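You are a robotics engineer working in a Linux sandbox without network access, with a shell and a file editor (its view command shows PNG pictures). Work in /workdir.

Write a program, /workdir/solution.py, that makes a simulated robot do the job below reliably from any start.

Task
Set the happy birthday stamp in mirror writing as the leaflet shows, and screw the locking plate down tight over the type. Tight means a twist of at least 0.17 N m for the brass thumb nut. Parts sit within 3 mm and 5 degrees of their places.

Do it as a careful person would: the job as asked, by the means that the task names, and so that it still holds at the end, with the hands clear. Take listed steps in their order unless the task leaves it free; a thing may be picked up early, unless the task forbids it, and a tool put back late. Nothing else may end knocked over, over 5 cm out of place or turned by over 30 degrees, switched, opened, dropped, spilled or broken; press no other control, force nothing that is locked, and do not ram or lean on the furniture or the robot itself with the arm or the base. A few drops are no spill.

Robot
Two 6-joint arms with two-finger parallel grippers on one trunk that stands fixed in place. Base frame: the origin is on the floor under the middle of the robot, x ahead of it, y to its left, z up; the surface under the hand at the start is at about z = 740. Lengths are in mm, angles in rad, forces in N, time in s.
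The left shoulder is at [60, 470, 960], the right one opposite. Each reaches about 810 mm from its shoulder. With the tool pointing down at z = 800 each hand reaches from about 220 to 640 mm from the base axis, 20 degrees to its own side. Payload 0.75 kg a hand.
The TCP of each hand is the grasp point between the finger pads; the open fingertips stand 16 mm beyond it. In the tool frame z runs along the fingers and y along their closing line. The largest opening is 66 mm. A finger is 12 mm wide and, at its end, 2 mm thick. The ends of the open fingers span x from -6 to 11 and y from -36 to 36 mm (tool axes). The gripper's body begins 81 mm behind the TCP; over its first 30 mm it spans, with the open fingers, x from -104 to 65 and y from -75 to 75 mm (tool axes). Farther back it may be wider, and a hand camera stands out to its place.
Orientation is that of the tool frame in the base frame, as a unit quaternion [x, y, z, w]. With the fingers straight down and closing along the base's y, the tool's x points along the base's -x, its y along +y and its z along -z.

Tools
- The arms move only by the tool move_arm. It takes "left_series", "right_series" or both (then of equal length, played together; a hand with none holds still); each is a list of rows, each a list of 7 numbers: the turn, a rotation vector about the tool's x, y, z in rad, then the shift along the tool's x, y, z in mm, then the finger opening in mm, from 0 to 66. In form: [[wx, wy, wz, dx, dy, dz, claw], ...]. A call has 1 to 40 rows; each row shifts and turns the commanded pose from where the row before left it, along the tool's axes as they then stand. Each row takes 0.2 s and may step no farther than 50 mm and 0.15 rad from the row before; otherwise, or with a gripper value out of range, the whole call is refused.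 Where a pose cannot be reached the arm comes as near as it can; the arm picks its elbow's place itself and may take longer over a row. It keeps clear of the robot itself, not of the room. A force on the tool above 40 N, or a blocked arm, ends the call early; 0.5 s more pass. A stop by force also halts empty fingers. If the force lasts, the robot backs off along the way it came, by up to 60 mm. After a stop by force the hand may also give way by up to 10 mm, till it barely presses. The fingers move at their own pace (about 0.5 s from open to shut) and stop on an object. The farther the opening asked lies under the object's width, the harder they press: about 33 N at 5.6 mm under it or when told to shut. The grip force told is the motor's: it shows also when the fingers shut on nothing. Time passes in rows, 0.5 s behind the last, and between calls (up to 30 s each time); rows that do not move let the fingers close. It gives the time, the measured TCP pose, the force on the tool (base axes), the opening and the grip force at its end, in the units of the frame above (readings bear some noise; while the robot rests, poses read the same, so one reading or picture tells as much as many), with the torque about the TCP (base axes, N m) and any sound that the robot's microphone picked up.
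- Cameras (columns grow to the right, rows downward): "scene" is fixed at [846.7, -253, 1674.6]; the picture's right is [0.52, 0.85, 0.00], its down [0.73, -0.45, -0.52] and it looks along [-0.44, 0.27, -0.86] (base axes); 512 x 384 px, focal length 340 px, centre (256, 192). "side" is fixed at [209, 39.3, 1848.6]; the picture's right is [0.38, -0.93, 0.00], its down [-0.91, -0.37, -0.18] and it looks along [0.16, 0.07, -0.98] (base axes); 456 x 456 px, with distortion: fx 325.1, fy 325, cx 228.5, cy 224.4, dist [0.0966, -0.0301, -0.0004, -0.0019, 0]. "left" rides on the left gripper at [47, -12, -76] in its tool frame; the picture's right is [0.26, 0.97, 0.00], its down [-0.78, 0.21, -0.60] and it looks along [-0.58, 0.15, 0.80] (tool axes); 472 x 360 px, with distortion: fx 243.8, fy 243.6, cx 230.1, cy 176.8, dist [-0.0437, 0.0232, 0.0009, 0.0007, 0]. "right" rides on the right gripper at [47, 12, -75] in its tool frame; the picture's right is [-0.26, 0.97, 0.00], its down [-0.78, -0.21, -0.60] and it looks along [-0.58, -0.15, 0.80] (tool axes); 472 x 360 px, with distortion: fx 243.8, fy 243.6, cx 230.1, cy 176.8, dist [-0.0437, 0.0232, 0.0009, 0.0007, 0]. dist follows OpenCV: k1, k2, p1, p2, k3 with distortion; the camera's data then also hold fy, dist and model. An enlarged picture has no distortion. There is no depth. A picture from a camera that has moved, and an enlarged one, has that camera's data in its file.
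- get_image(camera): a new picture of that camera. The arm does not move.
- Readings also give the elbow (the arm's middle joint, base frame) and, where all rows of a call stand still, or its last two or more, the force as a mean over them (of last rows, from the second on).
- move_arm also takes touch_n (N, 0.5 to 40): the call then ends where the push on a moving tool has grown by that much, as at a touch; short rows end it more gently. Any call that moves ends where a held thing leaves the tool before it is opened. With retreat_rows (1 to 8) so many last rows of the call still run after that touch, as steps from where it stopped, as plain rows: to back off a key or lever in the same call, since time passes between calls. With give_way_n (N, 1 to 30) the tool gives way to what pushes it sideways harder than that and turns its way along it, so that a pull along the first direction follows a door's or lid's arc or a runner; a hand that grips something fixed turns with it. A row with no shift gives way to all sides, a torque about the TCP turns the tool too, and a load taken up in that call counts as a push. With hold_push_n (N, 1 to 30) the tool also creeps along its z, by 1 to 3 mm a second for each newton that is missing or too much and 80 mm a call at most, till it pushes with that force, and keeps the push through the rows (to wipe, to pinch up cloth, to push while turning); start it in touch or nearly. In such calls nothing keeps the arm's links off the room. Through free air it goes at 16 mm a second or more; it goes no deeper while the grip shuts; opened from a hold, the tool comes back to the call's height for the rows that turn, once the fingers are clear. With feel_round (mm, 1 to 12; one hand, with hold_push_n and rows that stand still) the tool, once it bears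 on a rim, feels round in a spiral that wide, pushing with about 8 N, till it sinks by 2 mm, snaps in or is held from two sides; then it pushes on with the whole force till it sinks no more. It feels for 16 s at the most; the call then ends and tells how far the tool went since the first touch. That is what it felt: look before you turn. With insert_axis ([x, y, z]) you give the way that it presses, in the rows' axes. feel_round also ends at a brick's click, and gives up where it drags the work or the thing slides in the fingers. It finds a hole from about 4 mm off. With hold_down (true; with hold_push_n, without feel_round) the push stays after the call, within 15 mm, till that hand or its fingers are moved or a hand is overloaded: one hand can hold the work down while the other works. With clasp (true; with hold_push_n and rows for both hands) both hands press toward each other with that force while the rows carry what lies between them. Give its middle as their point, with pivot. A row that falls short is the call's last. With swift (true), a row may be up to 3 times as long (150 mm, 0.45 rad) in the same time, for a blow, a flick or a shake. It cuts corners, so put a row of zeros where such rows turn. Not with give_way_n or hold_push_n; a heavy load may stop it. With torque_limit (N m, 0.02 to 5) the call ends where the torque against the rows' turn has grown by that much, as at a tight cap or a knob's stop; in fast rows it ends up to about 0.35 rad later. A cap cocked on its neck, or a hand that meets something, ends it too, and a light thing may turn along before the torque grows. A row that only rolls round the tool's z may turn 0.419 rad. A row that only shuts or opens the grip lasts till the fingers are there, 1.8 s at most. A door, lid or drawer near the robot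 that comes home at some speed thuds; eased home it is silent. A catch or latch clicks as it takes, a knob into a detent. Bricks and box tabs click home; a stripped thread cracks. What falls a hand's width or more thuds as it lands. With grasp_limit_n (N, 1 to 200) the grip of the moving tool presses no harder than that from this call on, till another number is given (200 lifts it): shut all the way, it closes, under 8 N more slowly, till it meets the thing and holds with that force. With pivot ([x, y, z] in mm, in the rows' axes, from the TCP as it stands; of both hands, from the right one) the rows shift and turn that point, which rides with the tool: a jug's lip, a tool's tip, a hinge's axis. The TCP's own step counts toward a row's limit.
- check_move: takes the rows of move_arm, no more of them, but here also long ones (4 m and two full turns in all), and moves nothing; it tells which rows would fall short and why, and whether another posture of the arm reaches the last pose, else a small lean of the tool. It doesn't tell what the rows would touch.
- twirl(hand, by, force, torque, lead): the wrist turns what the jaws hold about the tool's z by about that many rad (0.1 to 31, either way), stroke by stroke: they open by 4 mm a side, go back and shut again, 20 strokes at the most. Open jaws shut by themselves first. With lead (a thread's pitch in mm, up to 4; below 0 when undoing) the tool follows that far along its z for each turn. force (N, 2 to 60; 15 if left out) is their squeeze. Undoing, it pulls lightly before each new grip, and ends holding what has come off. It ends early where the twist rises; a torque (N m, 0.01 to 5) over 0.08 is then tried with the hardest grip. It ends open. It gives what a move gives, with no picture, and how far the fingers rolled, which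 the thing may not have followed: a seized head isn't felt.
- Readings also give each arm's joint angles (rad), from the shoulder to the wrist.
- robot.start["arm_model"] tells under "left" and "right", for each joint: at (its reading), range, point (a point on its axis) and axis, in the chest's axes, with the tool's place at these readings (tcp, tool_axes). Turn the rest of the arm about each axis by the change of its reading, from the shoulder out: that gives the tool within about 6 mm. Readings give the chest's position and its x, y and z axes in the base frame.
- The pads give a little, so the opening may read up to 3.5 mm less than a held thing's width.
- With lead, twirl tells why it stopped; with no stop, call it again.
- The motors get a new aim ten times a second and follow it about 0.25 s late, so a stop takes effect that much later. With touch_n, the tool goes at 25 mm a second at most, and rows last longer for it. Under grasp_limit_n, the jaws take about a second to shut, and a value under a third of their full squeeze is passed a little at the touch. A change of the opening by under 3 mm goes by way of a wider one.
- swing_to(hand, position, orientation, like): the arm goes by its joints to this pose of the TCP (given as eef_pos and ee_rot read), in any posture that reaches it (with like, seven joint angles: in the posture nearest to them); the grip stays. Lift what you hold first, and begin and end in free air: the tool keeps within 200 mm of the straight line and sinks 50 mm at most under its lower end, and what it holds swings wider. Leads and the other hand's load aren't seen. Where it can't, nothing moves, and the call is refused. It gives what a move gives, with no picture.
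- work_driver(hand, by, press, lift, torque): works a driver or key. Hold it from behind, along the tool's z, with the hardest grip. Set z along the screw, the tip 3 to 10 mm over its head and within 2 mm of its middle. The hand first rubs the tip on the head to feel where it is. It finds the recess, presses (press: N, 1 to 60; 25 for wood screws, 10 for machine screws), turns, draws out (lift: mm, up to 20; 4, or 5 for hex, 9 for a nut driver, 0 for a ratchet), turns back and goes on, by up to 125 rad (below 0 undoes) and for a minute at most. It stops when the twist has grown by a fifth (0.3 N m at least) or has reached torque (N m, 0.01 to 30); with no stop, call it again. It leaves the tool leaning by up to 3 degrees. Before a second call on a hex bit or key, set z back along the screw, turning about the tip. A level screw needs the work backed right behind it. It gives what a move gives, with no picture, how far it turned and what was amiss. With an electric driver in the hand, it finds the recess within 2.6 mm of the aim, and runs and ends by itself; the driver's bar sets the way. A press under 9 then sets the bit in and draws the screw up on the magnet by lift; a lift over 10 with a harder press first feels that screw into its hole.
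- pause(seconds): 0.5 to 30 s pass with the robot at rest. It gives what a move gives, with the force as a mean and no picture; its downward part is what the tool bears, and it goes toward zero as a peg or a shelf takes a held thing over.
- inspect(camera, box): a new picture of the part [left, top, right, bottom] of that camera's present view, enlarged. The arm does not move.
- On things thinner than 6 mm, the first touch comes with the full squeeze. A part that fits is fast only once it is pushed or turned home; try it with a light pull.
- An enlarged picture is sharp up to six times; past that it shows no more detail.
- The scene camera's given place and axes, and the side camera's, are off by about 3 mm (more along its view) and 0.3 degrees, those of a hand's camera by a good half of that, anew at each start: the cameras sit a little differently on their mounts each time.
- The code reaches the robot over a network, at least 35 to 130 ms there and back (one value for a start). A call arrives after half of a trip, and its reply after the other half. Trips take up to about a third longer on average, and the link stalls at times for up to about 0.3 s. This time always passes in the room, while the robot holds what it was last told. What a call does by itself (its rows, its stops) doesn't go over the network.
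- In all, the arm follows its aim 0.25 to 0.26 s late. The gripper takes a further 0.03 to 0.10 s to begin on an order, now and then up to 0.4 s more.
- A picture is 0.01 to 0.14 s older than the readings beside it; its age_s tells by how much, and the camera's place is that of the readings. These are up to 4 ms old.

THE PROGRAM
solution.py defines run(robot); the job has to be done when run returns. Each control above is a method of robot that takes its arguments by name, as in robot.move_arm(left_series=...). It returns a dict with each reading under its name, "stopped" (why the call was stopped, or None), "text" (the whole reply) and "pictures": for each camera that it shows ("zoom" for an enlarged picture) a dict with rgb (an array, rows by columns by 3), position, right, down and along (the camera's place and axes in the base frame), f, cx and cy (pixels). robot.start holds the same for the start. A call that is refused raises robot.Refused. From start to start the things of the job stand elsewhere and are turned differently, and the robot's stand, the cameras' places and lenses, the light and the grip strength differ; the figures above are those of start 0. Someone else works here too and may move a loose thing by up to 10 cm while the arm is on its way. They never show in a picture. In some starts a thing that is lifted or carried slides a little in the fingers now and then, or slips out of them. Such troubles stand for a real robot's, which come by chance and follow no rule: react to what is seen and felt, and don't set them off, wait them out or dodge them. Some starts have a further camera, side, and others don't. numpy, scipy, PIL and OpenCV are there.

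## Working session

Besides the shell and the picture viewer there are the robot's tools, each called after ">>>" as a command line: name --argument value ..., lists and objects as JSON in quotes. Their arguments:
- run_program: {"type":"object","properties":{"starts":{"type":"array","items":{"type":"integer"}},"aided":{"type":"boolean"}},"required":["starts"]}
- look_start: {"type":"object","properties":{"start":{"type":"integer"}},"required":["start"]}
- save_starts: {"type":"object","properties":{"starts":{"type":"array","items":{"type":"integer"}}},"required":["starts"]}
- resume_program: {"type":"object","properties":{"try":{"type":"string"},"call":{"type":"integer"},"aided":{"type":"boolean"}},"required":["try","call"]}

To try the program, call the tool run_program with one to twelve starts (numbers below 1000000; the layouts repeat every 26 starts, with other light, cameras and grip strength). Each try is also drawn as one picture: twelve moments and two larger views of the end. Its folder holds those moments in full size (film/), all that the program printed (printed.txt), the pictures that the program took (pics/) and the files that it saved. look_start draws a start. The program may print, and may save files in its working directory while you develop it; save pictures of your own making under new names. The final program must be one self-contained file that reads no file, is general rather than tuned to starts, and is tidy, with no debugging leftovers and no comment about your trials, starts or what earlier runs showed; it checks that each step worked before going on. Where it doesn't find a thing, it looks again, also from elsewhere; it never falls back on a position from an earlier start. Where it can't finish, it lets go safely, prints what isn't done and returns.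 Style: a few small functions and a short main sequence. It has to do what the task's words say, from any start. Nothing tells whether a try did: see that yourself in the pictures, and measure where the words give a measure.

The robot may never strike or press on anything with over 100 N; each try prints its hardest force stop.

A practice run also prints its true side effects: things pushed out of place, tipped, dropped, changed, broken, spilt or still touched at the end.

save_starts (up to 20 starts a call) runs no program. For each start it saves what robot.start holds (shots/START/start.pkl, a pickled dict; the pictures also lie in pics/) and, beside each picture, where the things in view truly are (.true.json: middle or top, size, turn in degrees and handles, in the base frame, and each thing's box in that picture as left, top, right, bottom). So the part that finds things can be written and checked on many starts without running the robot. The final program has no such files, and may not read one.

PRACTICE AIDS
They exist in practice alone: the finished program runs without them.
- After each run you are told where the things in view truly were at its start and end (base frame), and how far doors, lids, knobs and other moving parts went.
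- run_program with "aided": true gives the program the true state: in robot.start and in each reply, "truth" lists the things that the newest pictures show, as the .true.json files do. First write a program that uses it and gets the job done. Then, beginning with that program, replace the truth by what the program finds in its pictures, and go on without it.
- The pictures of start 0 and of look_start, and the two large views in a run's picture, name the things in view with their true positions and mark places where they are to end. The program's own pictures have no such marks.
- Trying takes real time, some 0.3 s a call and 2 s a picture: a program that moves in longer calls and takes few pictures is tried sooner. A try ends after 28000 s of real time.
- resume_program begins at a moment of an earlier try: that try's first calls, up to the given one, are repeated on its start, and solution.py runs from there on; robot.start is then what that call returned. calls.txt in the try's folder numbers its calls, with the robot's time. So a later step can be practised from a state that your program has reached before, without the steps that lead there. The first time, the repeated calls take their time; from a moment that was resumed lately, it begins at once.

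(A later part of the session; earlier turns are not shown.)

```bash
cd /workdir; cat src/i_skills.py
```

```text
# ---------------------------------------------------------------- taking and putting

def refit(shape, view, pose, reach, spread):
    """A thing up to `reach` mm from where it is expected: how well it is seen, and its pose."""
    scale = view.focal / norm(pose[:3, 3] - view.pose[:3, 3])
    found = [fit(shape, view, start, spread) for start in [pose] + search(shape, view, [pose], 4 * round(reach * scale / 4), 4, 1)]
    return best(found if shape is PLATE else [(support(shape, view, pose), pose) for _, pose in found])


def settle(arm, pose, claw=None):
    """Moves the tool straight to a pose and takes out what is left sideways with the wrist."""
    for _ in range(2):
        arm.line(pose, claw)
        tip = apply(arm.pose, 12 * Z)
        miss = apply(pose, 12 * Z) - tip
        say("  settle", miss)
        if abs(miss[2]) < 2:
            break
    if norm(miss[:2]) > 1.3:
        arm.play([arm.aim + arm.trim(tip, miss)])


def check_load(bench, view, loose=False):
    """Measures how the load sits in the fingers, more freely if it may sit `loose`; False if it is gone."""
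    arm, load = bench.load
    if arm.gap < 8:
        say("  GONE", arm.gap)
        bench.load, bench.lost = None, arm.pose[:3, 3] * [1, 1, 0] + BOARD * Z
        return False
    pose, axes, pivot = arm.pose @ load.pose, arm.pose[:3, :3], arm.pose @ shift(2, 0, 12)
    if load.shape is TYPE:
        view.hide(apply(pose, corners_of([(-9, -8, 8), (9, 8, 34)])), False)

    def rated(score, seen):
        sure, name, _ = read_glyph(view, seen, [load.name]) if load.name in STROKES else (0, None, None)
        return score * (min(1, sure / 0.62) if name else 1), seen

    spread = (2, 1, 2, 0.012, 0.015, 0.012) if loose else (0.4, 0.3, 0.4, 0.006, 0.012, 0.006)
    score, seen = rated(*fit(load.shape, view, pose, spread, axes=axes))
    if score < 0.45 or loose:
        poses = [pivot @ spin(Y * a) @ inv(pivot) @ pose for a in rad(np.arange(-24, 25, 4) if score < 0.45 else [0])]
        poses = search(load.shape, view, poses, 32, 4, 4)
        other = best(rated(*fit(load.shape, view, p, (3, 3, 3, 0.012, 0.04, 0.012), axes=axes)) for p in poses)
        if other[0] > max(score + 0.1 * (not loose), 0.5) and abs((other[1] - pose)[:3, 3] @ axes[:, 1]) < 3:
            score, seen = other
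    say("  held", score, deg(inv(pose) @ seen), arm.gap)
    if score > 0.4:
        load.pose = inv(arm.pose) @ seen
    return True


def look_again(bench, arm, thing, pose):
    """Checks from close by that a thing is at a pose, and enters it as it is seen. False if it is not there."""
    view = bench.look_at(arm, apply(pose, thing.shape.middle), 1 if thing.shape is PLATE else 1.5)
    score, seen = refit(thing.shape, view, pose, 12, (8, 8, 6, 0.04, 0.04, 0.1))
    note("hover", view, [(thing.shape, seen)], score)
    say("  hover", score, deg(inv(pose) @ seen))
    bench.things = [other for other in bench.things if other is not thing]
    if score > 0.4:
        thing.score = 0
        bench.update(thing, view, score, seen)
    elif thing.shape is PLATE:
        thing.pose = bench.locate(PLATE, pose, "plate")
    else:
        bench.observe(view)
        return False
    bench.things.append(thing)
    return score > 0.4


def pick(bench, thing, goals):
    """Takes a thing. Gives where it is to go and whether that is one of the goals, or None if it is not in the hand."""
    for _ in range(4):
        cost, arm, tool, k, destination, final = plan(bench, thing, goals)
        say("plan", thing.name, thing.middle().round(), arm.name, cost, final, "tilt", np.degrees(np.arccos(-tool[2, 2])), k)
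        if not np.isfinite(cost):
            raise GaveUp(f"the {thing.name or 'type'} is out of reach")
        bench.travel(arm, backed(tool), 66)
        before, name = thing.pose, thing.name
        if not look_again(bench, arm, thing, before) or thing.name != name:
            return None
        change = untwist(inv(before) @ thing.pose)
        tool = thing.pose @ inv(before) @ tool
        if norm(change[:3]) < 10 and norm(change[3:]) < 0.12 and arm.solve(tool, 0) is not None:
            break
    grasps, lying = GRASPS[thing.shape], thing.pose
    width, grasp = grasps.widths[k], grasps.poses[k]
    if thing.shape is PLATE:
        settle(arm, shift(0, 0, 10) @ tool)
    settle(arm, tool, opening(width, 9.5))
    arm.grip(0)
    if abs(arm.gap + 1 - width) > 2.5:
        say("  missed", arm.gap)
        arm.grip(opening(width, 9.5))
        arm.line(backed(arm.pose))
        return None
    held, grip = inv(arm.pose) @ lying, apply(grasp, (2, 0, 10))
    turn = rot(np.cross(held[:3, :3] @ grasp[:3, 1], Y)) @ held[:3, :3]
    thing.pose, bench.load = frame(turn, apply(held, grip) * [1, 0, 1]) @ shift(*-grip), (arm, thing)
    if thing.shape is not PLATE or final:
        arm.line(shift(0, 0, HOVER) @ arm.pose)
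        view = bench.look_at(arm, apply(arm.pose, 16 * Z), 1 if thing.shape is PLATE else 2)
        kept = check_load(bench, view, True)
        note("lifted", view, [(thing.shape, arm.pose @ thing.pose)])
        if not kept:
            thing.pose = lying
            return None
    bench.things.remove(thing)
    return destination, final


def let_go(arm, play):
    """Opens the fingers by `play` a side and draws the hand back."""
    arm.grip(min(66, arm.gap + 2 * play + 1.2))
    arm.line(backed(arm.pose))


def put_down(bench, pose):
    """Sets the load down, or slides the plate on its battens, and looks how it lies."""
    arm, load = bench.load
    pose, settled = (pose, pose) if load.shape is PLATE else resting_place(bench, pose)
    if load.shape is not PLATE or norm((arm.pose @ load.pose - pose)[:3, 3]) > 60:
        bench.travel(arm, shift(0, 0, HOVER) @ pose @ inv(load.pose))
        if not check_load(bench, bench.look_at(arm, apply(arm.pose, 16 * Z), 2)):
            return
        if load.shape is not PLATE:
            pose, settled = resting_place(bench, settled)
            if norm((arm.pose @ load.pose - pose)[:2, 3]) > 20:
                bench.travel(arm, shift(0, 0, HOVER) @ pose @ inv(load.pose))
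    arm.line(shift(0, 0, 1.5 if load.shape is PLATE else -3) @ pose @ inv(load.pose), pace=12)
    say("  put", deg(inv(pose) @ arm.pose @ load.pose))
    load.pose, bench.load, bench.lost = settled, None, settled[:3, 3]
    let_go(arm, 8)
    arm.grip(66)
    look_again(bench, arm, load, settled)


# ---------------------------------------------------------------- fitting parts to the holder

def track_holder(bench, view, point, anew=False, turn=1.5):
    """Measures the holder, which may have shifted, or turned about a point by some degrees. False if it is not seen.

    `anew` means that it has been out of sight, so that it may be far off.
    """
    stamp, old, lift = bench.stamp, bench.holder, 1.5 if anew else 0.7
    poses = [shift(*point) @ spin(Z * angle) @ shift(*-point) @ old for angle in rad(np.arange(-turn, turn + 0.1, 1.5))]
    poses = [old] + glide(stamp, view, poses, 8, 8, 1, 4) + (glide(stamp, view, [old], 105, 12, 1.5, 3) if anew else [])
    found = [fit(stamp, view, pose, (2, 2, lift, 0.008, 0.008, 0.02), (4, 3, 2, 2)) for pose in poses]

    def moved(pose):
        return apply(pose @ inv(old), point) - point

    score, holder = max(found, key=lambda f: evidence(stamp, view, f[1]) - min(0.6 * norm(moved(f[1])), 8) - (moved(f[1])[2] / lift) ** 2)
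    say("  holder", score, deg(inv(old) @ holder))
    if score < 0.35 or norm(moved(holder)) > 11:
        return False
    bench.holder = level(holder, holder[2, 3])
    return True


def relocate(bench):
    bench.holder = level(bench.locate(bench.stamp, bench.holder, "holder"), BOARD)


def sight(bench, goal, zoom, anew=False):
    """Takes a picture and gives the load's pose relative to its goal, or None if the load or the holder is gone."""
    arm, load = bench.load
    view = bench.look_at(arm, apply(arm.pose, 30 * Z), zoom)
    if not check_load(bench, view, anew):
        return None
    pose, view.blocks = arm.pose @ load.pose, []
    view.cover(load.shape, pose, 0.8)
    seen = track_holder(bench, view, pose[:3, 3], anew)
    say("   load", deg(inv(bench.holder @ goal) @ pose))
    note("sight", view, [(load.shape, pose), (bench.stamp, bench.holder)], 0, arm.name, arm.joints, arm.aim, goal)
    return untwist(inv(bench.holder @ goal) @ pose) if seen else None


def over(bench, goal, height, aside=0):
    """The tool's pose that holds the load above its goal."""
    return bench.holder @ shift(aside, 0, height) @ goal @ inv(bench.load[1].pose)


def arrive(bench, goal, height, zoom, aside=0):
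    """Brings the load above its goal and gives its offset from it; looks for the holder if that has been moved."""
    arm = bench.load[0]
    for _ in range(3):
        bench.travel(arm, over(bench, goal, height, aside))
        offset = sight(bench, goal, zoom, True)
        if offset is not None or not bench.load:
            return offset
        relocate(bench)
    return None


def press_in(bench, goal, offset, entry, depth, radius, sway=0.0):
    """Lowers the load, now at `offset` from its goal, to the height `entry` and works it `depth` down from there."""
    arm, load = bench.load
    foot = (arm.pose @ load.pose)[:3, 3]
    arm.wiggle_down(foot, apply(bench.holder @ goal, entry * Z) - foot, -offset[5] * (load.shape is not NUT), depth, radius, sway)


def insert(bench, goal):
    """Lowers the held type into its pocket, steering by the hand's camera. True if it is in."""
    arm, entry, pressed, inside = bench.load[0], RIM - FLOOR, 0, 0
    aside = 3 * np.sign([goal[0, 3] - t.pose[0, 3] for t in bench.placed if norm(t.pose[:3, 3] - goal[:3, 3]) < 20]).sum()
    offset = arrive(bench, goal, HOVER + 2, 1.2, aside)
    for _ in range(12):
        if offset is None:
            return False
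        if offset[2] < 3.5 and norm(offset[:2]) < 2.2:
            if offset[2] < 1.8 or inside:
                return True
            press_in(bench, goal, offset, offset[2], 4, 1.2)
            inside += 1
        elif offset[2] > entry + 7 or norm(offset[:2]) > 4.5 or pressed % 2:
            if offset[2] < entry + 3:
                arm.line(over(bench, goal, entry + 14, aside / 2))
            arm.line(over(bench, goal, entry + 3.5, aside / 3))
            pressed += pressed % 2
        else:
            press_in(bench, goal, offset, entry, 5, 2.4 + 0.2 * pressed, 0.004 * pressed)
            pressed += 1
        offset = sight(bench, goal, 1.6)
    return False


def lay_plate(bench, goal):
    """Lowers the held plate over the types and studs. True if it is down."""
    arm, entry = bench.load[0], FLOOR + 31 - goal[2, 3]
    offset = arrive(bench, goal, HOVER, 1.1)
    for _ in range(14):
        if offset is None:
            return False
        if offset[2] < 3:
            return True
        if offset[2] < entry - 6:
            press_in(bench, goal, offset, offset[2] - 2, offset[2] - 1, 1.5, 0.01)
        elif offset[2] > entry + 9 or norm(offset[:2]) > 4 or abs(offset[5]) > 0.03:
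            arm.line(over(bench, goal, entry + 6))
        else:
            press_in(bench, goal, offset, entry, 9, 2, 0.015)
        offset = sight(bench, goal, 1.1)
    return False


def start_nut(bench, goal):
    """Puts the held nut on a stud. True if it has slipped over the stud's end."""
    arm, pressed = bench.load[0], 0
    offset = arrive(bench, goal, 25, 1.3)
    for _ in range(12):
        if offset is None:
            return False
        if offset[2] < -3 and norm(offset[:2]) < 3:
            return True
        if offset[2] > 7 or norm(offset[:2]) > 4 or pressed % 2:
            if offset[2] < 3:
                arm.line(shift(0, 0, 14) @ arm.pose)
            arm.line(over(bench, goal, 4))
            pressed += pressed % 2
        else:
            press_in(bench, goal, offset, 0, 5, 1.8 + 0.2 * pressed)
            pressed += 1
        offset = sight(bench, goal, 1.3)
    return False


# ---------------------------------------------------------------- screwing

def see_nut(bench, arm, x, height):
    """Looks at the nut on the stud at `x`, expected at a height. Gives its pose, or None if it is not there."""
    stud = bench.holder @ shift(x, 0, height)
    view = arm.look(stud[:3, 3], 1.2)
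    score, nut = refit(NUT, view, stud, 9, (3, 3, 3, 0.02, 0.02, 0.01))
    view.cover(NUT, nut, 1)
    tracked = track_holder(bench, view, stud[:3, 3], turn=9)
    note("nut", view, [(NUT, nut), (bench.stamp, bench.holder)], score)
    say("  nut", score, deg(inv(bench.holder) @ nut), deg(inv(arm.pose) @ nut)[:3])
    if score < 0.3 or tracked and norm((nut - bench.holder @ shift(x, 0, 0))[:2, 3]) > 7:
        return None
    return nut


def centre_on_nut(bench, arm, x, height):
    """Brings the open fingers round the nut, just clear of the plate. Gives the nut's height, or None if it is not seen."""
    for _ in range(4):
        nut = see_nut(bench, arm, x, height)
        if nut is not None:
            height, tip = np.clip((inv(bench.holder) @ nut)[2, 3], NUT_SEAT, STUD_TOP), apply(arm.pose, 12 * Z)
            miss = apply(nut, 6.5 * Z) - tip
            if norm(miss[:2]) < 4 and -3 < miss[2] < 1.8:
                arm.play([arm.aim + arm.trim(tip, miss * (norm(miss[:2]) > 1.2), 0, -miss[2] * (miss[2] < -1.5))])
                return height
        point = apply(bench.holder, (x, 0, height + 6.5)) if nut is None else tip + miss
        tool = frame(rot(np.cross(arm.pose[:3, 2], -Z)) @ arm.pose[:3, :3], point) @ shift(0, 0, -12)
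        arm.line(shift(0, 0, 18) @ arm.pose, 46)
        arm.line(shift(0, 0, 18) @ tool)
        if nut is not None:
            settle(arm, tool, 40)
    return None


def run_down(bench, arm, x):
    """Spins the nut down its stud, nearly a turn at a stroke, until it meets the plate. False if there is no nut."""
    height, met = STUD_TOP - 7, 0
    arm.roll(2.75, 0.4, 0, torque_limit=0.08)
    for _ in range(20):
        arm.roll(-2.75, 0.4, 40)
        height = centre_on_nut(bench, arm, x, height)
        if height is None:
            return False
        stopped = arm.roll(2.75, 0.4 if height > NUT_SEAT + 3 else 0.145, 0, torque_limit=0.07)["stopped"]
        met = met + 1 if stopped else 0
        say("  stroke", arm.rolled(), arm.gap, arm.torque)
        if met and height < NUT_SEAT + 1.5 * met:
            return True
    raise GaveUp("a nut does not run down its stud")


def grip_stud(bench, arm, x, upright):
    """Takes hold of a stud or the nut on it; if `upright`, with the tool vertical and its slim side toward the other stud."""
    pose, grasps = shift(x, 0, NUT_SEAT + (0.8 if upright else 3)), GRASPS[NUT]
    for _ in range(3):
        costs, tools = rate(bench, bench.relief(), NUT, bench.holder @ pose, 8)
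        costs = costs[bench.arms.index(arm)] + (10 * grasps.final + 100 * np.sign(x) * grasps.poses[:, 0, 0] if upright else 0)
        k = np.argmin(costs)
        if not np.isfinite(costs[k]):
            raise GaveUp("a stud is out of reach")
        bench.fly(arm, backed(tools[k]), 66)
        if track_holder(bench, arm.look(apply(bench.holder, pose[:3, 3]), 1.1), tools[k][:3, 3], True, 6):
            settle(arm, bench.holder @ pose @ grasps.poses[k], 42)
            arm.grip(0)
            say("  stud", arm.name, arm.gap, arm.rolled(), k)
            if arm.gap > (20 if upright else 3):
                return
            let_go(arm, 20)
        elif not any(other.gap < 30 for other in bench.arms):
            relocate(bench)
    raise GaveUp("a stud could not be gripped")


def tighten(arm):
    """Turns the gripped nut in small steps until the wrist feels enough twist. True if it is tight."""
    middle, twists = np.clip(arm.rolled(), -2.6, 2.6), [0, 0, 0, 0]
    for _ in range(120):
        if arm.rolled() > middle + 0.33:
            arm.roll(middle - 0.35, 0.4, 36)
            arm.grip(0)
        arm.roll(arm.rolled() + (0.05 if max(twists[-2:]) > 0.11 else 0.12), 0.06, 0)
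        twists.append(arm.torque)
        if min(twists[-2:]) > FIRM or min(twists[-4:]) > LEAST:
            say("  twists", np.array(twists))
            arm.roll(middle, 0.4, 36)
            arm.grip(0)
            return True
    say("  twists", np.array(twists))
    return False
```

```bash
cd /workdir; cat src/j_main.py src/g_world.py; cat main.py dbg.py mk.sh
```

```text
# ---------------------------------------------------------------- the job

def get_bearings(bench):
    """Finds holder, plate, board and leaflet, calibrates both arms, and looks over the table."""
    robot, middle = bench.robot, np.array([490.0, 20, BOARD])
    for arm in bench.arms:
        arm.resync()
        arm.follow([arm.solve(arm.home())], 66)
    close, wide = fixed_views(robot, middle, 480), fixed_views(robot, middle + 130 * X, 900)
    found = [best(anywhere(HOLDER, view, middle - 30 * X, np.arange(0, 360, 2.5), 160) for view in close),
             best(anywhere(PLATE, view, middle + (95, 0, 8), np.arange(0, 180, 2.5), 160) for view in close),
             best(anywhere(WORK_BOARD, view, middle, np.arange(-12, 12.1), 140) for view in wide)]
    bench.board, bench.battens = level(found[2][1], BOARD), level(found[1][1], BOARD + 8)
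    found.append(best(anywhere(LEAFLET, view, apply(bench.board, 200 * X), np.arange(-25, 25.1), 90, spin(-Y * rad(60))) for view in wide))
    bench.leaflet = found[3][1]
    for view in close + wide:
        note("fixed", view, [(s, f[1]) for s, f in zip((HOLDER, PLATE, WORK_BOARD, LEAFLET), found)])
    say("fixed", *[np.r_[f[0], f[1][:2, 3]] for f in found])
    bench.holder = calibrate(bench.arms, level(found[0][1], BOARD))
    bench.lost = bench.holder[:3, 3]
    error = shift(*(bench.holder - found[0][1])[:2, 3], 0)
    bench.board, bench.battens, bench.leaflet = error @ bench.board, error @ bench.battens, error @ bench.leaflet
    bench.things.append(Thing(PLATE, bench.battens, "plate"))
    say("cal", deg(bench.holder), STATE["resid"].std(0), len(STATE["resid"]))
    for point in bench.tiles():
        bench.visit(point)
    say("survey", len(bench.things), *[f"{t.name}{t.middle().round().astype(int).tolist()}" for t in bench.things])


def find(bench, name, goal):
    """The loose part of that name, else a type that is still unread. Whatever has gone missing is looked for first."""
    def candidates():
        return [t for t in bench.things if t.name == name] or [t for t in bench.things if t.name is None and name in STROKES]

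    if name == "plate" and not candidates():
        bench.things.append(Thing(PLATE, bench.locate(PLATE, shift(*bench.lost), name), name))
    bench.look_round(lambda: bench.count() >= bench.known and candidates())
    bench.known = bench.count()
    if not candidates():
        raise GaveUp(f"no {name} is to be seen")
    shoulder = min((arm.shoulder for arm in bench.arms), key=lambda shoulder: norm(shoulder - goal))
    return min(candidates(), key=lambda thing: norm(thing.middle() - shoulder) - 1000 * (thing.pose[2, 3] > BOARD + 10))


def fetch(bench, name, goals):
    """Gets a part into a hand that can bring it to one of the goals (in the holder's frame). Gives that goal."""
    for _ in range(14):
        thing = find(bench, name, apply(bench.holder, goals[0][:3, 3]))
        bench.lost = thing.middle()
        move = pick(bench, thing, [bench.holder @ goal for goal in goals] if thing.name else [])
        if move and move[1]:
            return inv(bench.holder) @ move[0]
        if move:
            put_down(bench, move[0])
    raise GaveUp(f"the {name} could not be taken")


def set_aside(bench):
    """Lifts the load off the holder and puts it down on a free place."""
    arm, load = bench.load
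    arm.line(shift(0, 0, HOVER) @ arm.pose)
    yaw = heading(arm.pose @ load.pose)
    if load.shape is PLATE:
        put_down(bench, bench.battens @ spin(Z * np.pi * (np.cos(yaw - heading(bench.battens)) < 0)))
    else:
        put_down(bench, standing(load.shape, rot(Z * yaw), free_spots(bench, bench.relief())[0]))


def is_seated(bench, arm, part):
    """Checks that a part which the hand has just let go of is in its place; looks from farther off if in doubt."""
    for again in (False, True):
        point = apply(bench.holder, part.middle())
        view = bench.view_from_above(point, 190, 1.6) if again else bench.look_at(arm, point, 1.2)
        blocks, view.blocks = view.blocks, [(bench.holder @ part.pose, part.shape.boxes)]
        track_holder(bench, view, point, again)
        view.blocks, place = blocks, bench.holder @ part.pose
        score, seen = refit(part.shape, view, place, 3, (3, 3, 3, 0.03, 0.03, 0.03))
        sure, name, turned = read_glyph(view, seen) if part.shape is TYPE else (0, None, None)
        offset = untwist(inv(place) @ seen)
        note("set", view, [(part.shape, seen)], score)
        say("SET", part.name, score, deg(inv(place) @ seen), sure, name)
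        if (score > 0.35 or sure > 0.6 and name == part.name) and norm(offset[:3]) < 3.3 and norm(offset[3:]) < 0.08:
            return True
    return False


def mount(bench, name, goals, lower, seat):
    """Brings a part over one of its goals and `lower`s it there; it is to end at the height `seat`."""
    for _ in range(5):
        goal = fetch(bench, name, goals)
        arm, load = bench.load
        if lower(bench, goal):
            part = Thing(load.shape, shift(0, 0, seat - goal[2, 3]) @ goal, name)
            bench.load, bench.lost = None, apply(bench.holder, part.middle())
            done = part.shape is NUT and run_down(bench, arm, goal[0, 3])
            let_go(arm, 5.5)
            if done or part.shape is not NUT and is_seated(bench, arm, part):
                return bench.place(Thing(part.shape, shift(*part.pose[:3, 3]), name))
        elif bench.load:
            set_aside(bench)
    raise GaveUp(f"the {name} would not go into its place")


def turned(pose, count):
    return [pose @ spin(Z * 2 * np.pi * k / count) for k in range(count)]


def set_types(bench):
    pockets = iter(POCKETS)
    for step in LEAFLET_STEPS:
        for name, pocket in sorted(zip(step, pockets), key=lambda pair: abs(pair[1][0])):
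            if not any(norm(t.pose[:2, 3] - pocket) < 1 for t in bench.placed):
                checkpoint(bench)
                mount(bench, name, turned(shift(*pocket, FLOOR), 2 if name in SYMMETRIC else 1), insert, FLOOR)


def studs(bench):
    """Each arm with the stud on its side."""
    return list(zip(bench.arms, sorted(STUDS, key=lambda x: apply(bench.holder, x * X)[1])))


def draw_near(bench):
    """Slides each end of the holder toward the robot until the hand on that side can stand upright over its stud."""
    for arm, x in studs(bench) * 3:
        span = (apply(bench.holder, x * X) - arm.shoulder)[:2]
        if norm(span) > 586:
            bench.park(arm)
            grip_stud(bench, arm, x, False)
            arm.line(shift(np.sqrt(578 ** 2 - span[1] ** 2) - span[0], 0, 0) @ arm.pose, pace=8)
            pivot = bench.holder @ shift(-x, 0, 0)
            stud = apply(inv(pivot) @ arm.pose, 12 * Z)
            bench.holder = pivot @ spin(Z * np.arctan(stud[1] / stud[0])) @ shift(x, 0, 0)
            let_go(arm, 15)
            stud = apply(bench.holder, x * X)
            if not track_holder(bench, arm.look(stud, 1.1), stud, True, 6):
                relocate(bench)


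def lock(bench):
    """Lays the plate over the type, runs both nuts down, and tightens each while the other hand holds the other."""
    draw_near(bench)
    checkpoint(bench)
    mount(bench, "plate", turned(shift(0, 0, PLATE_SEAT + 2), 2), lay_plate, PLATE_SEAT)
    for x in STUDS:
        draw_near(bench)
        checkpoint(bench)
        mount(bench, "nut", turned(shift(x, 0, STUD_TOP), 12), start_nut, NUT_SEAT)
    draw_near(bench)
    checkpoint(bench)
    for arm, x in studs(bench):
        grip_stud(bench, arm, x, True)
    tight = [tighten(arm) for arm in bench.arms * 2][2:]
    for arm in bench.arms:
        arm.grip(42)
    for arm in bench.arms:
        arm.line(backed(arm.pose))
    if not all(tight):
        raise GaveUp("a nut is not tight")


def withdraw(bench):
    """Puts down what is held, opens the hands and takes them away from the work."""
    with contextlib.suppress(GaveUp):
        if bench.load:
            set_aside(bench)
    for arm in bench.arms:
        if not arm.parked:
            let_go(arm, 6)
    bench.park()


# ---------------------------------------------------------------- what lies where

class GaveUp(Exception):
    pass


class Thing:
    def __init__(self, shape, pose, name=None):
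        self.shape, self.pose, self.name, self.score = shape, pose, name, 0

    def middle(self):
        return apply(self.pose, self.shape.middle)

    def corners(self):
        return apply(self.pose, self.shape.corners)


class Relief:
    """The height of what stands on the table, on a 1 mm grid: as it is, and widened by 2, 6 and 20 mm."""

    def __init__(self, solids):
        height = np.full((1600, 1100), TABLE, "i2")
        for corners in sorted(solids, key=lambda corners: corners[:, 2].max()):
            hull = cv2.convexHull(np.round((corners[:, :2] + [0, 800]) * 8).astype("i4"))
            cv2.fillConvexPoly(height, hull, round(corners[:, 2].max()), shift=3)
        self.maps = [cv2.dilate(height, np.ones((2 * margin + 1,) * 2)) for margin in (0, 2, 5, 20)]

    def depth(self, points, margin):
        """How deep the deepest of the points is in it."""
        column, row = np.moveaxis(np.clip(points[..., :2] + [0.5, 800.5], 0, [1099, 1599]).astype(int), -1, 0)
        return (self.maps[margin][row, column] - points[..., 2]).max(-1)


class Bench:
    """All that is known of the work. `things` are the loose parts, `placed` those that are in the holder."""

    def __init__(self, robot):
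        self.robot, self.arms = robot, [Arm(robot, name) for name in ("right", "left")]
        self.things, self.placed, self.load, self.stamp, self.known = [], [], None, HOLDER, 0
        self.holder = self.board = self.leaflet = self.battens = self.lost = None

    def place(self, part):
        self.placed.append(part)
        self.stamp = stamp_with([part for part in self.placed if part.shape is not NUT])

    def count(self):
        """How many of the types and nuts are accounted for."""
        return min(sum(thing.shape is not PLATE for thing in self.things + self.placed), len(POCKETS) + len(STUDS))

    def ground(self, point):
        if (abs(apply(inv(self.holder), point)[:2]) < (127, 34)).all():
            return BOARD + (NUT_SEAT if any(part.shape is PLATE for part in self.placed) else RIM)
        return BOARD if (abs(apply(inv(self.board), point)[:2]) < (160, 340)).all() else TABLE

    def relief(self, without=None):
        solids = [corners_of([(0, -700, 0), (190, 700, 850)]), apply(self.board, WORK_BOARD.corners)]
        solids += [apply(self.leaflet, corners_of([(x, -215, 0), (x + 9, 215, 0)])) for x in range(0, 297, 9)]
        solids += [apply(self.battens, corners_of([(x - 6, -44, -8), (x + 6, 44, 0)])) for x in (-90, 90)]
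        for thing in [Thing(self.stamp, self.holder)] + [t for t in self.things if t is not without]:
            solids += list(thing.corners().reshape(-1, 8, 3))
        return Relief(solids)

    def park(self, but=None):
        for arm in self.arms:
            if arm is not but and not arm.parked:
                self.fly(arm, arm.home())
                arm.parked = True

    def travel(self, arm, pose, claw=None):
        """Takes a hand to a pose in free air; the other arm goes home first."""
        self.park(arm)
        return self.fly(arm, pose, claw)

    def fly(self, arm, pose, claw=None):
        """Moves an arm by its joints, lifted over all that is in the way."""
        relief, points = self.relief(), hand_points(np.array([22.0]), 22)[0]
        if self.load and self.load[0] is arm:
            points = np.r_[points, apply(self.load[1].pose, np.r_[self.load[1].shape.points, self.load[1].shape.corners])]
        end = arm.solutions(pose[None])[0][0]
        path = np.linspace(arm.joints, end, 2 + int(abs(end - arm.joints).max() / 0.08))
        for joints in path:
            for _ in range(4):
                hand = apply(arm.chain(joints + arm.offset)[0], points)
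                lack = max(relief.depth(hand, 3) + 12, BOARD + 45 - hand[:, 2].min())
                joints[1] -= max(lack, 0) / norm(hand[0, :2] - arm.shoulder[:2])
        return arm.follow([*path, end], claw)

    def look_at(self, arm, point, zoom):
        """A hand's picture, in which the holder and what is in it block the sight."""
        view = arm.look(point, zoom)
        view.blocks = [(self.holder, self.stamp.boxes)]
        return view

    def update(self, thing, view, score, pose):
        score += view.focal / norm(pose[:3, 3] - view.pose[:3, 3]) / 10
        if thing.shape is TYPE:
            sure, name, turned = read_glyph(view, pose)
            if sure > 0.62 and abs(turned[:3, 0] @ pose[:3, 0]) > 0.5:
                thing.name, thing.pose, thing.score = name, turned, score
                return
            if thing.name and pose[:3, 0] @ thing.pose[:3, 0] < 0:
                pose = pose @ spin(Z * np.pi)
        if score > thing.score:
            thing.pose, thing.score = pose @ shift(0, 0, 10) @ spin(X * np.pi) if thing.shape is NUT and pose[2, 2] < 0 else pose, score

    def enter(self, view, pixel):
        """Enters the type or nut near a pixel, if there is one, and masks it in the picture."""
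        point = view.on_level(pixel, BOARD + 10)
        sight = view.pose[:3, 3] - point
        if apply(inv(self.board), point)[0] < -215 or sight[2] < 0.45 * norm(sight) or not view.clear(pixel[None])[0]:
            return False
        score, shape, pose = identify(view, pixel, self.ground(point), 18)
        if score < 0.36 + 0.06 * (self.ground(point) > BOARD):
            return False
        middle = apply(pose, shape.middle)
        if any(norm(middle - apply(self.holder, part.middle())) < 12 for part in self.placed):
            return False
        near = [t for t in self.things if t.shape is shape and norm((t.middle() - middle)[:2]) < 13]
        if not near:
            near = [Thing(shape, pose, "nut" if shape is NUT else None)]
            self.things += near
        self.update(near[0], view, score, pose)
        view.cover(shape, pose, 1.2)
        return True

    def observe(self, view):
        """Enters the types and nuts that a picture shows beside the large things."""
        scale, tried = view.focal / norm(view.on_level(view.size / 2, BOARD) - view.pose[:3, 3]), []
        for _ in range(2):
            clear = view.open.copy()
            for shape, pose in [(self.stamp, self.holder), (LEAFLET, self.leaflet @ shift(12, 0, 0)), (PLATE, self.battens)]:
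                view.hide(apply(pose, shape.corners * [1.03, 1.1 if shape is not LEAFLET else 1, 1]))
            spots = [spot for spot in view.spots(min(scale, 3))[:12] if all(norm(spot - other) > 3 * scale for other in tried)]
            view.open, tried = clear, tried + spots
            if not sum(self.enter(view, spot) for spot in spots):
                break
        note("observe", view, [(t.shape, t.pose) for t in self.things])

    def view_from_above(self, point, distance, zoom, yaw=0.0):
        """A picture of a place by the nearer hand, or None if neither gets there."""
        for arm in sorted(self.arms, key=lambda arm: norm(arm.shoulder - point)):
            pose = arm.vantage(point, distance, yaw)
            if pose is not None:
                self.travel(arm, pose, None if self.load else 66)
                return self.look_at(arm, point, zoom)
        return None

    def visit(self, point, yaw=0.0):
        view = self.view_from_above(point, 300, 2.4, yaw)
        if view:
            self.observe(view)

    def comb(self, pose, shape):
        """Looks for a part that lies on or against the holder or the plate."""
        for x in (-64, 64):
            view = self.view_from_above(apply(pose, (x, 0, 15)), 230, 2.2, heading(pose) % np.pi - np.pi / 2)
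            if view:
                for part in self.placed:
                    if part.shape is not PLATE:
                        view.cover(part.shape, self.holder @ part.pose, 1.2)
                for u, y in itertools.product(range(x - 56, x + 57, 28), (-42, -14, 14, 42)):
                    self.enter(view, view.project(apply(pose, (u, y, shape.corners[0, 2] + 15))))
                note("comb", view, [(t.shape, t.pose) for t in self.things])

    def look_round(self, done):
        """Looks at more and more places, from where a part was last seen outward, until `done()`."""
        tiles = sorted(self.tiles(), key=lambda tile: norm(tile - self.lost))
        looks = [(self.visit, point) for point in [self.lost] + tiles]
        looks.insert(1 if norm(self.lost - self.holder[:3, 3]) < 170 else 5, (self.comb, self.holder, HOLDER))
        looks.insert(6, (self.comb, self.battens, PLATE))
        for look, *place in looks + [(self.visit, tile + (45, 60, 0), 1.2) for tile in tiles]:
            if done():
                return
            say("look round", look.__name__)
            look(*place)

    def locate(self, shape, guess, name):
        """Looks from several sides for the holder or the plate, which is no longer where it was."""
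        for yaw in (0, 1.2, -1.2):
            view = self.view_from_above(guess[:3, 3], 320, 1.2, yaw)
            if view:
                view.blocks = view.blocks if shape is PLATE else []
                score, seen = anywhere(shape, view, guess[:3, 3], np.arange(0, 360, 2.5), 130)
                note("locate", view, [(shape, seen)], score)
                say("locate", name, score, deg(seen))
                if score > 0.4:
                    return fit(shape, view, seen, (6, 6, 6, 0.05, 0.05, 0.05))[1]
        raise GaveUp(f"the {name} is not to be seen")

    def tiles(self):
        """Places that cover the table, in an order that is quick to go through."""
        return [apply(self.board, (x, side * y, 15)) for side in (-1, 1) for i, y in enumerate((410, 245, 80))
                for x in (-145, -25, 95, 215)[::(-1) ** i]]
@dev
def run(robot):
    bench=thaw(RESUME[0],robot,RESUME[1]) if RESUME else Bench(robot)
    try:
        if not RESUME: get_bearings(bench)
        set_types(bench)
        lock(bench)
        bench.park(); print("DONE")
    except GaveUp as why:
        say("GAVEUP",why); print("GAVEUP",why); withdraw(bench)


import pickle, time
np.set_printoptions(precision=2,suppress=True,linewidth=200)
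def draw(view,items,s=1):
    im=cv2.resize((255*(view.rgb[...,::-1]/255.)**.75*(.6+.4*view.open[...,None])).astype("u1"),None,fx=s,fy=s,interpolation=cv2.INTER_CUBIC)
    for (shape,pose),col in zip(items,[(0,255,0),(255,0,255),(255,255,0)]*20):
        if pose is None: continue
        for u in shape.seen(view,pose)[1]:
            if abs(u).max()<3000: cv2.circle(im,tuple(int(x) for x in np.round(((u+.5)*s-.5)*8)),7,col,-1,cv2.LINE_AA,3)
    return im
def deg(M):
    x=untwist(M); return np.r_[x[:3],np.degrees(x[3:])]
def lite(v): return dict(jpg=cv2.imencode('.jpg',v.rgb,[cv2.IMWRITE_JPEG_QUALITY,97])[1],f=v.focal,cx=v.centre[0],cy=v.centre[1],pose=v.pose,png=cv2.imencode('.png',v.open)[1],blocks=list(v.blocks))
def full(d):
    if 'jpg' in d: d=dict(d,rgb=cv2.imdecode(d['jpg'],1),open=cv2.imdecode(d['png'],0))
    v=View(d,d['pose']); v.open=d['open'].copy(); v.blocks=list(d.get('blocks',[])); return v
LOG=[]; STATE={}; TEXT=[]
SHAPES=dict(TYPE=TYPE,NUT=NUT,HOLDER=HOLDER,PLATE=PLATE,WORK_BOARD=WORK_BOARD,LEAFLET=LEAFLET); SNAME={v:k for k,v in SHAPES.items()}
def note(tag,view,items,*more):
    LOG.append((tag,lite(view),[(SNAME.get(s) or (s.points.astype('f4'),s.ways.astype('f2'),s.signed,s.boxes),p) for s,p in items],*more))
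def say(*a):
    TEXT.append(f"[{len(LOG)} t{STATE.get('t',0):.0f} c{STATE.get('n',0)}] "+" ".join(f"{x:.2f}" if isinstance(x,(float,np.floating)) else str(x) for x in a))
class Spy:
    def __init__(s,r): s.r=r; s.start=r.start; s.Refused=r.Refused
    def __getattr__(s,n):
        def f(**k):
            STATE['n']=STATE.get('n',0)+1; x=getattr(s.r,n)(**k); STATE['t']=x.get('t',STATE.get('t',0)); STATE['last']=x
            odd=[l for l in x['text'].split('\n') if l.split(':')[0] not in x and 'icture' not in l and 'pics' not in l]
            if odd: say('TEXT',n,' | '.join(odd)[:400])
            return x
        return f
POINTS={}
def checkpoint(b):
    th=lambda T:[dict(vars(t),shape=SNAME[t.shape]) for t in T]
    d=dict(vars(b),robot=None,stamp=None,arms=[dict(vars(a),robot=None,lens=dict(a.lens,rgb=a.lens['rgb'].shape)) for a in b.arms],things=th(b.things),placed=th(b.placed),load=b.load and (b.arms.index(b.load[0]),th(b.load[1:])))
    POINTS[STATE['n']]=pickle.dumps(d); say("CHECKPOINT",STATE['n'])
def thaw(blob,robot,n):
    d=pickle.loads(blob); STATE['n']=n
    def obj(c,x): o=c.__new__(c); vars(o).update(x); return o
    th=lambda T:[obj(Thing,dict(t,shape=SHAPES[t['shape']])) for t in T]
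    b=obj(Bench,dict(d,robot=robot,things=th(d['things']),placed=th(d['placed']),arms=[obj(Arm,dict(a,robot=robot,lens=dict(a['lens'],rgb=np.zeros(a['lens']['rgb'],'u1')))) for a in d['arms']]))
    b.stamp=stamp_with([p for p in b.placed if p.shape is not NUT]); b.lost=d.get("lost",b.holder[:3,3]); b.known=d.get("known",0)
    if b.load: b.load=(b.arms[b.load[0]],th(b.load[1])[0])
    return b
def dev(f):
    def run(robot):
        import traceback
        try: f(Spy(robot))
        except Exception: TEXT.append(traceback.format_exc()); print(TEXT[-1][-260:])
        open('log.txt','w').write("\n".join(TEXT)+"\n"); pickle.dump(LOG,open('data.pkl','wb')); pickle.dump(POINTS,open('points.pkl','wb')); print("cpu",round(time.process_time()),"t",STATE.get('t'))
    return run
def shp(n):
    if isinstance(n,str): return SHAPES[n]
    o=Shape.__new__(Shape); o.points,o.ways,o.signed,o.boxes=n[0].astype(float),n[1].astype(float),n[2],n[3]; o.corners=np.concatenate([corners_of(b) for b in o.boxes]); o.middle=(o.corners.min(0)+o.corners.max(0))/2; return o
#!/bin/sh
# mk.sh [run call]: dev build, optionally resuming from a checkpoint
cd /workdir; cat src/*.py dbg.py main.py > solution.py
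if [ -n "$1" ]; then python -c "
import pickle,glob;P=pickle.load(open(glob.glob('runs/$1*')[0]+'/points.pkl','rb'));print('RESUME=(%r,%d)'%(P[$2],$2))" >> solution.py; else echo "RESUME=None" >> solution.py; fi
python -c "import solution"
```

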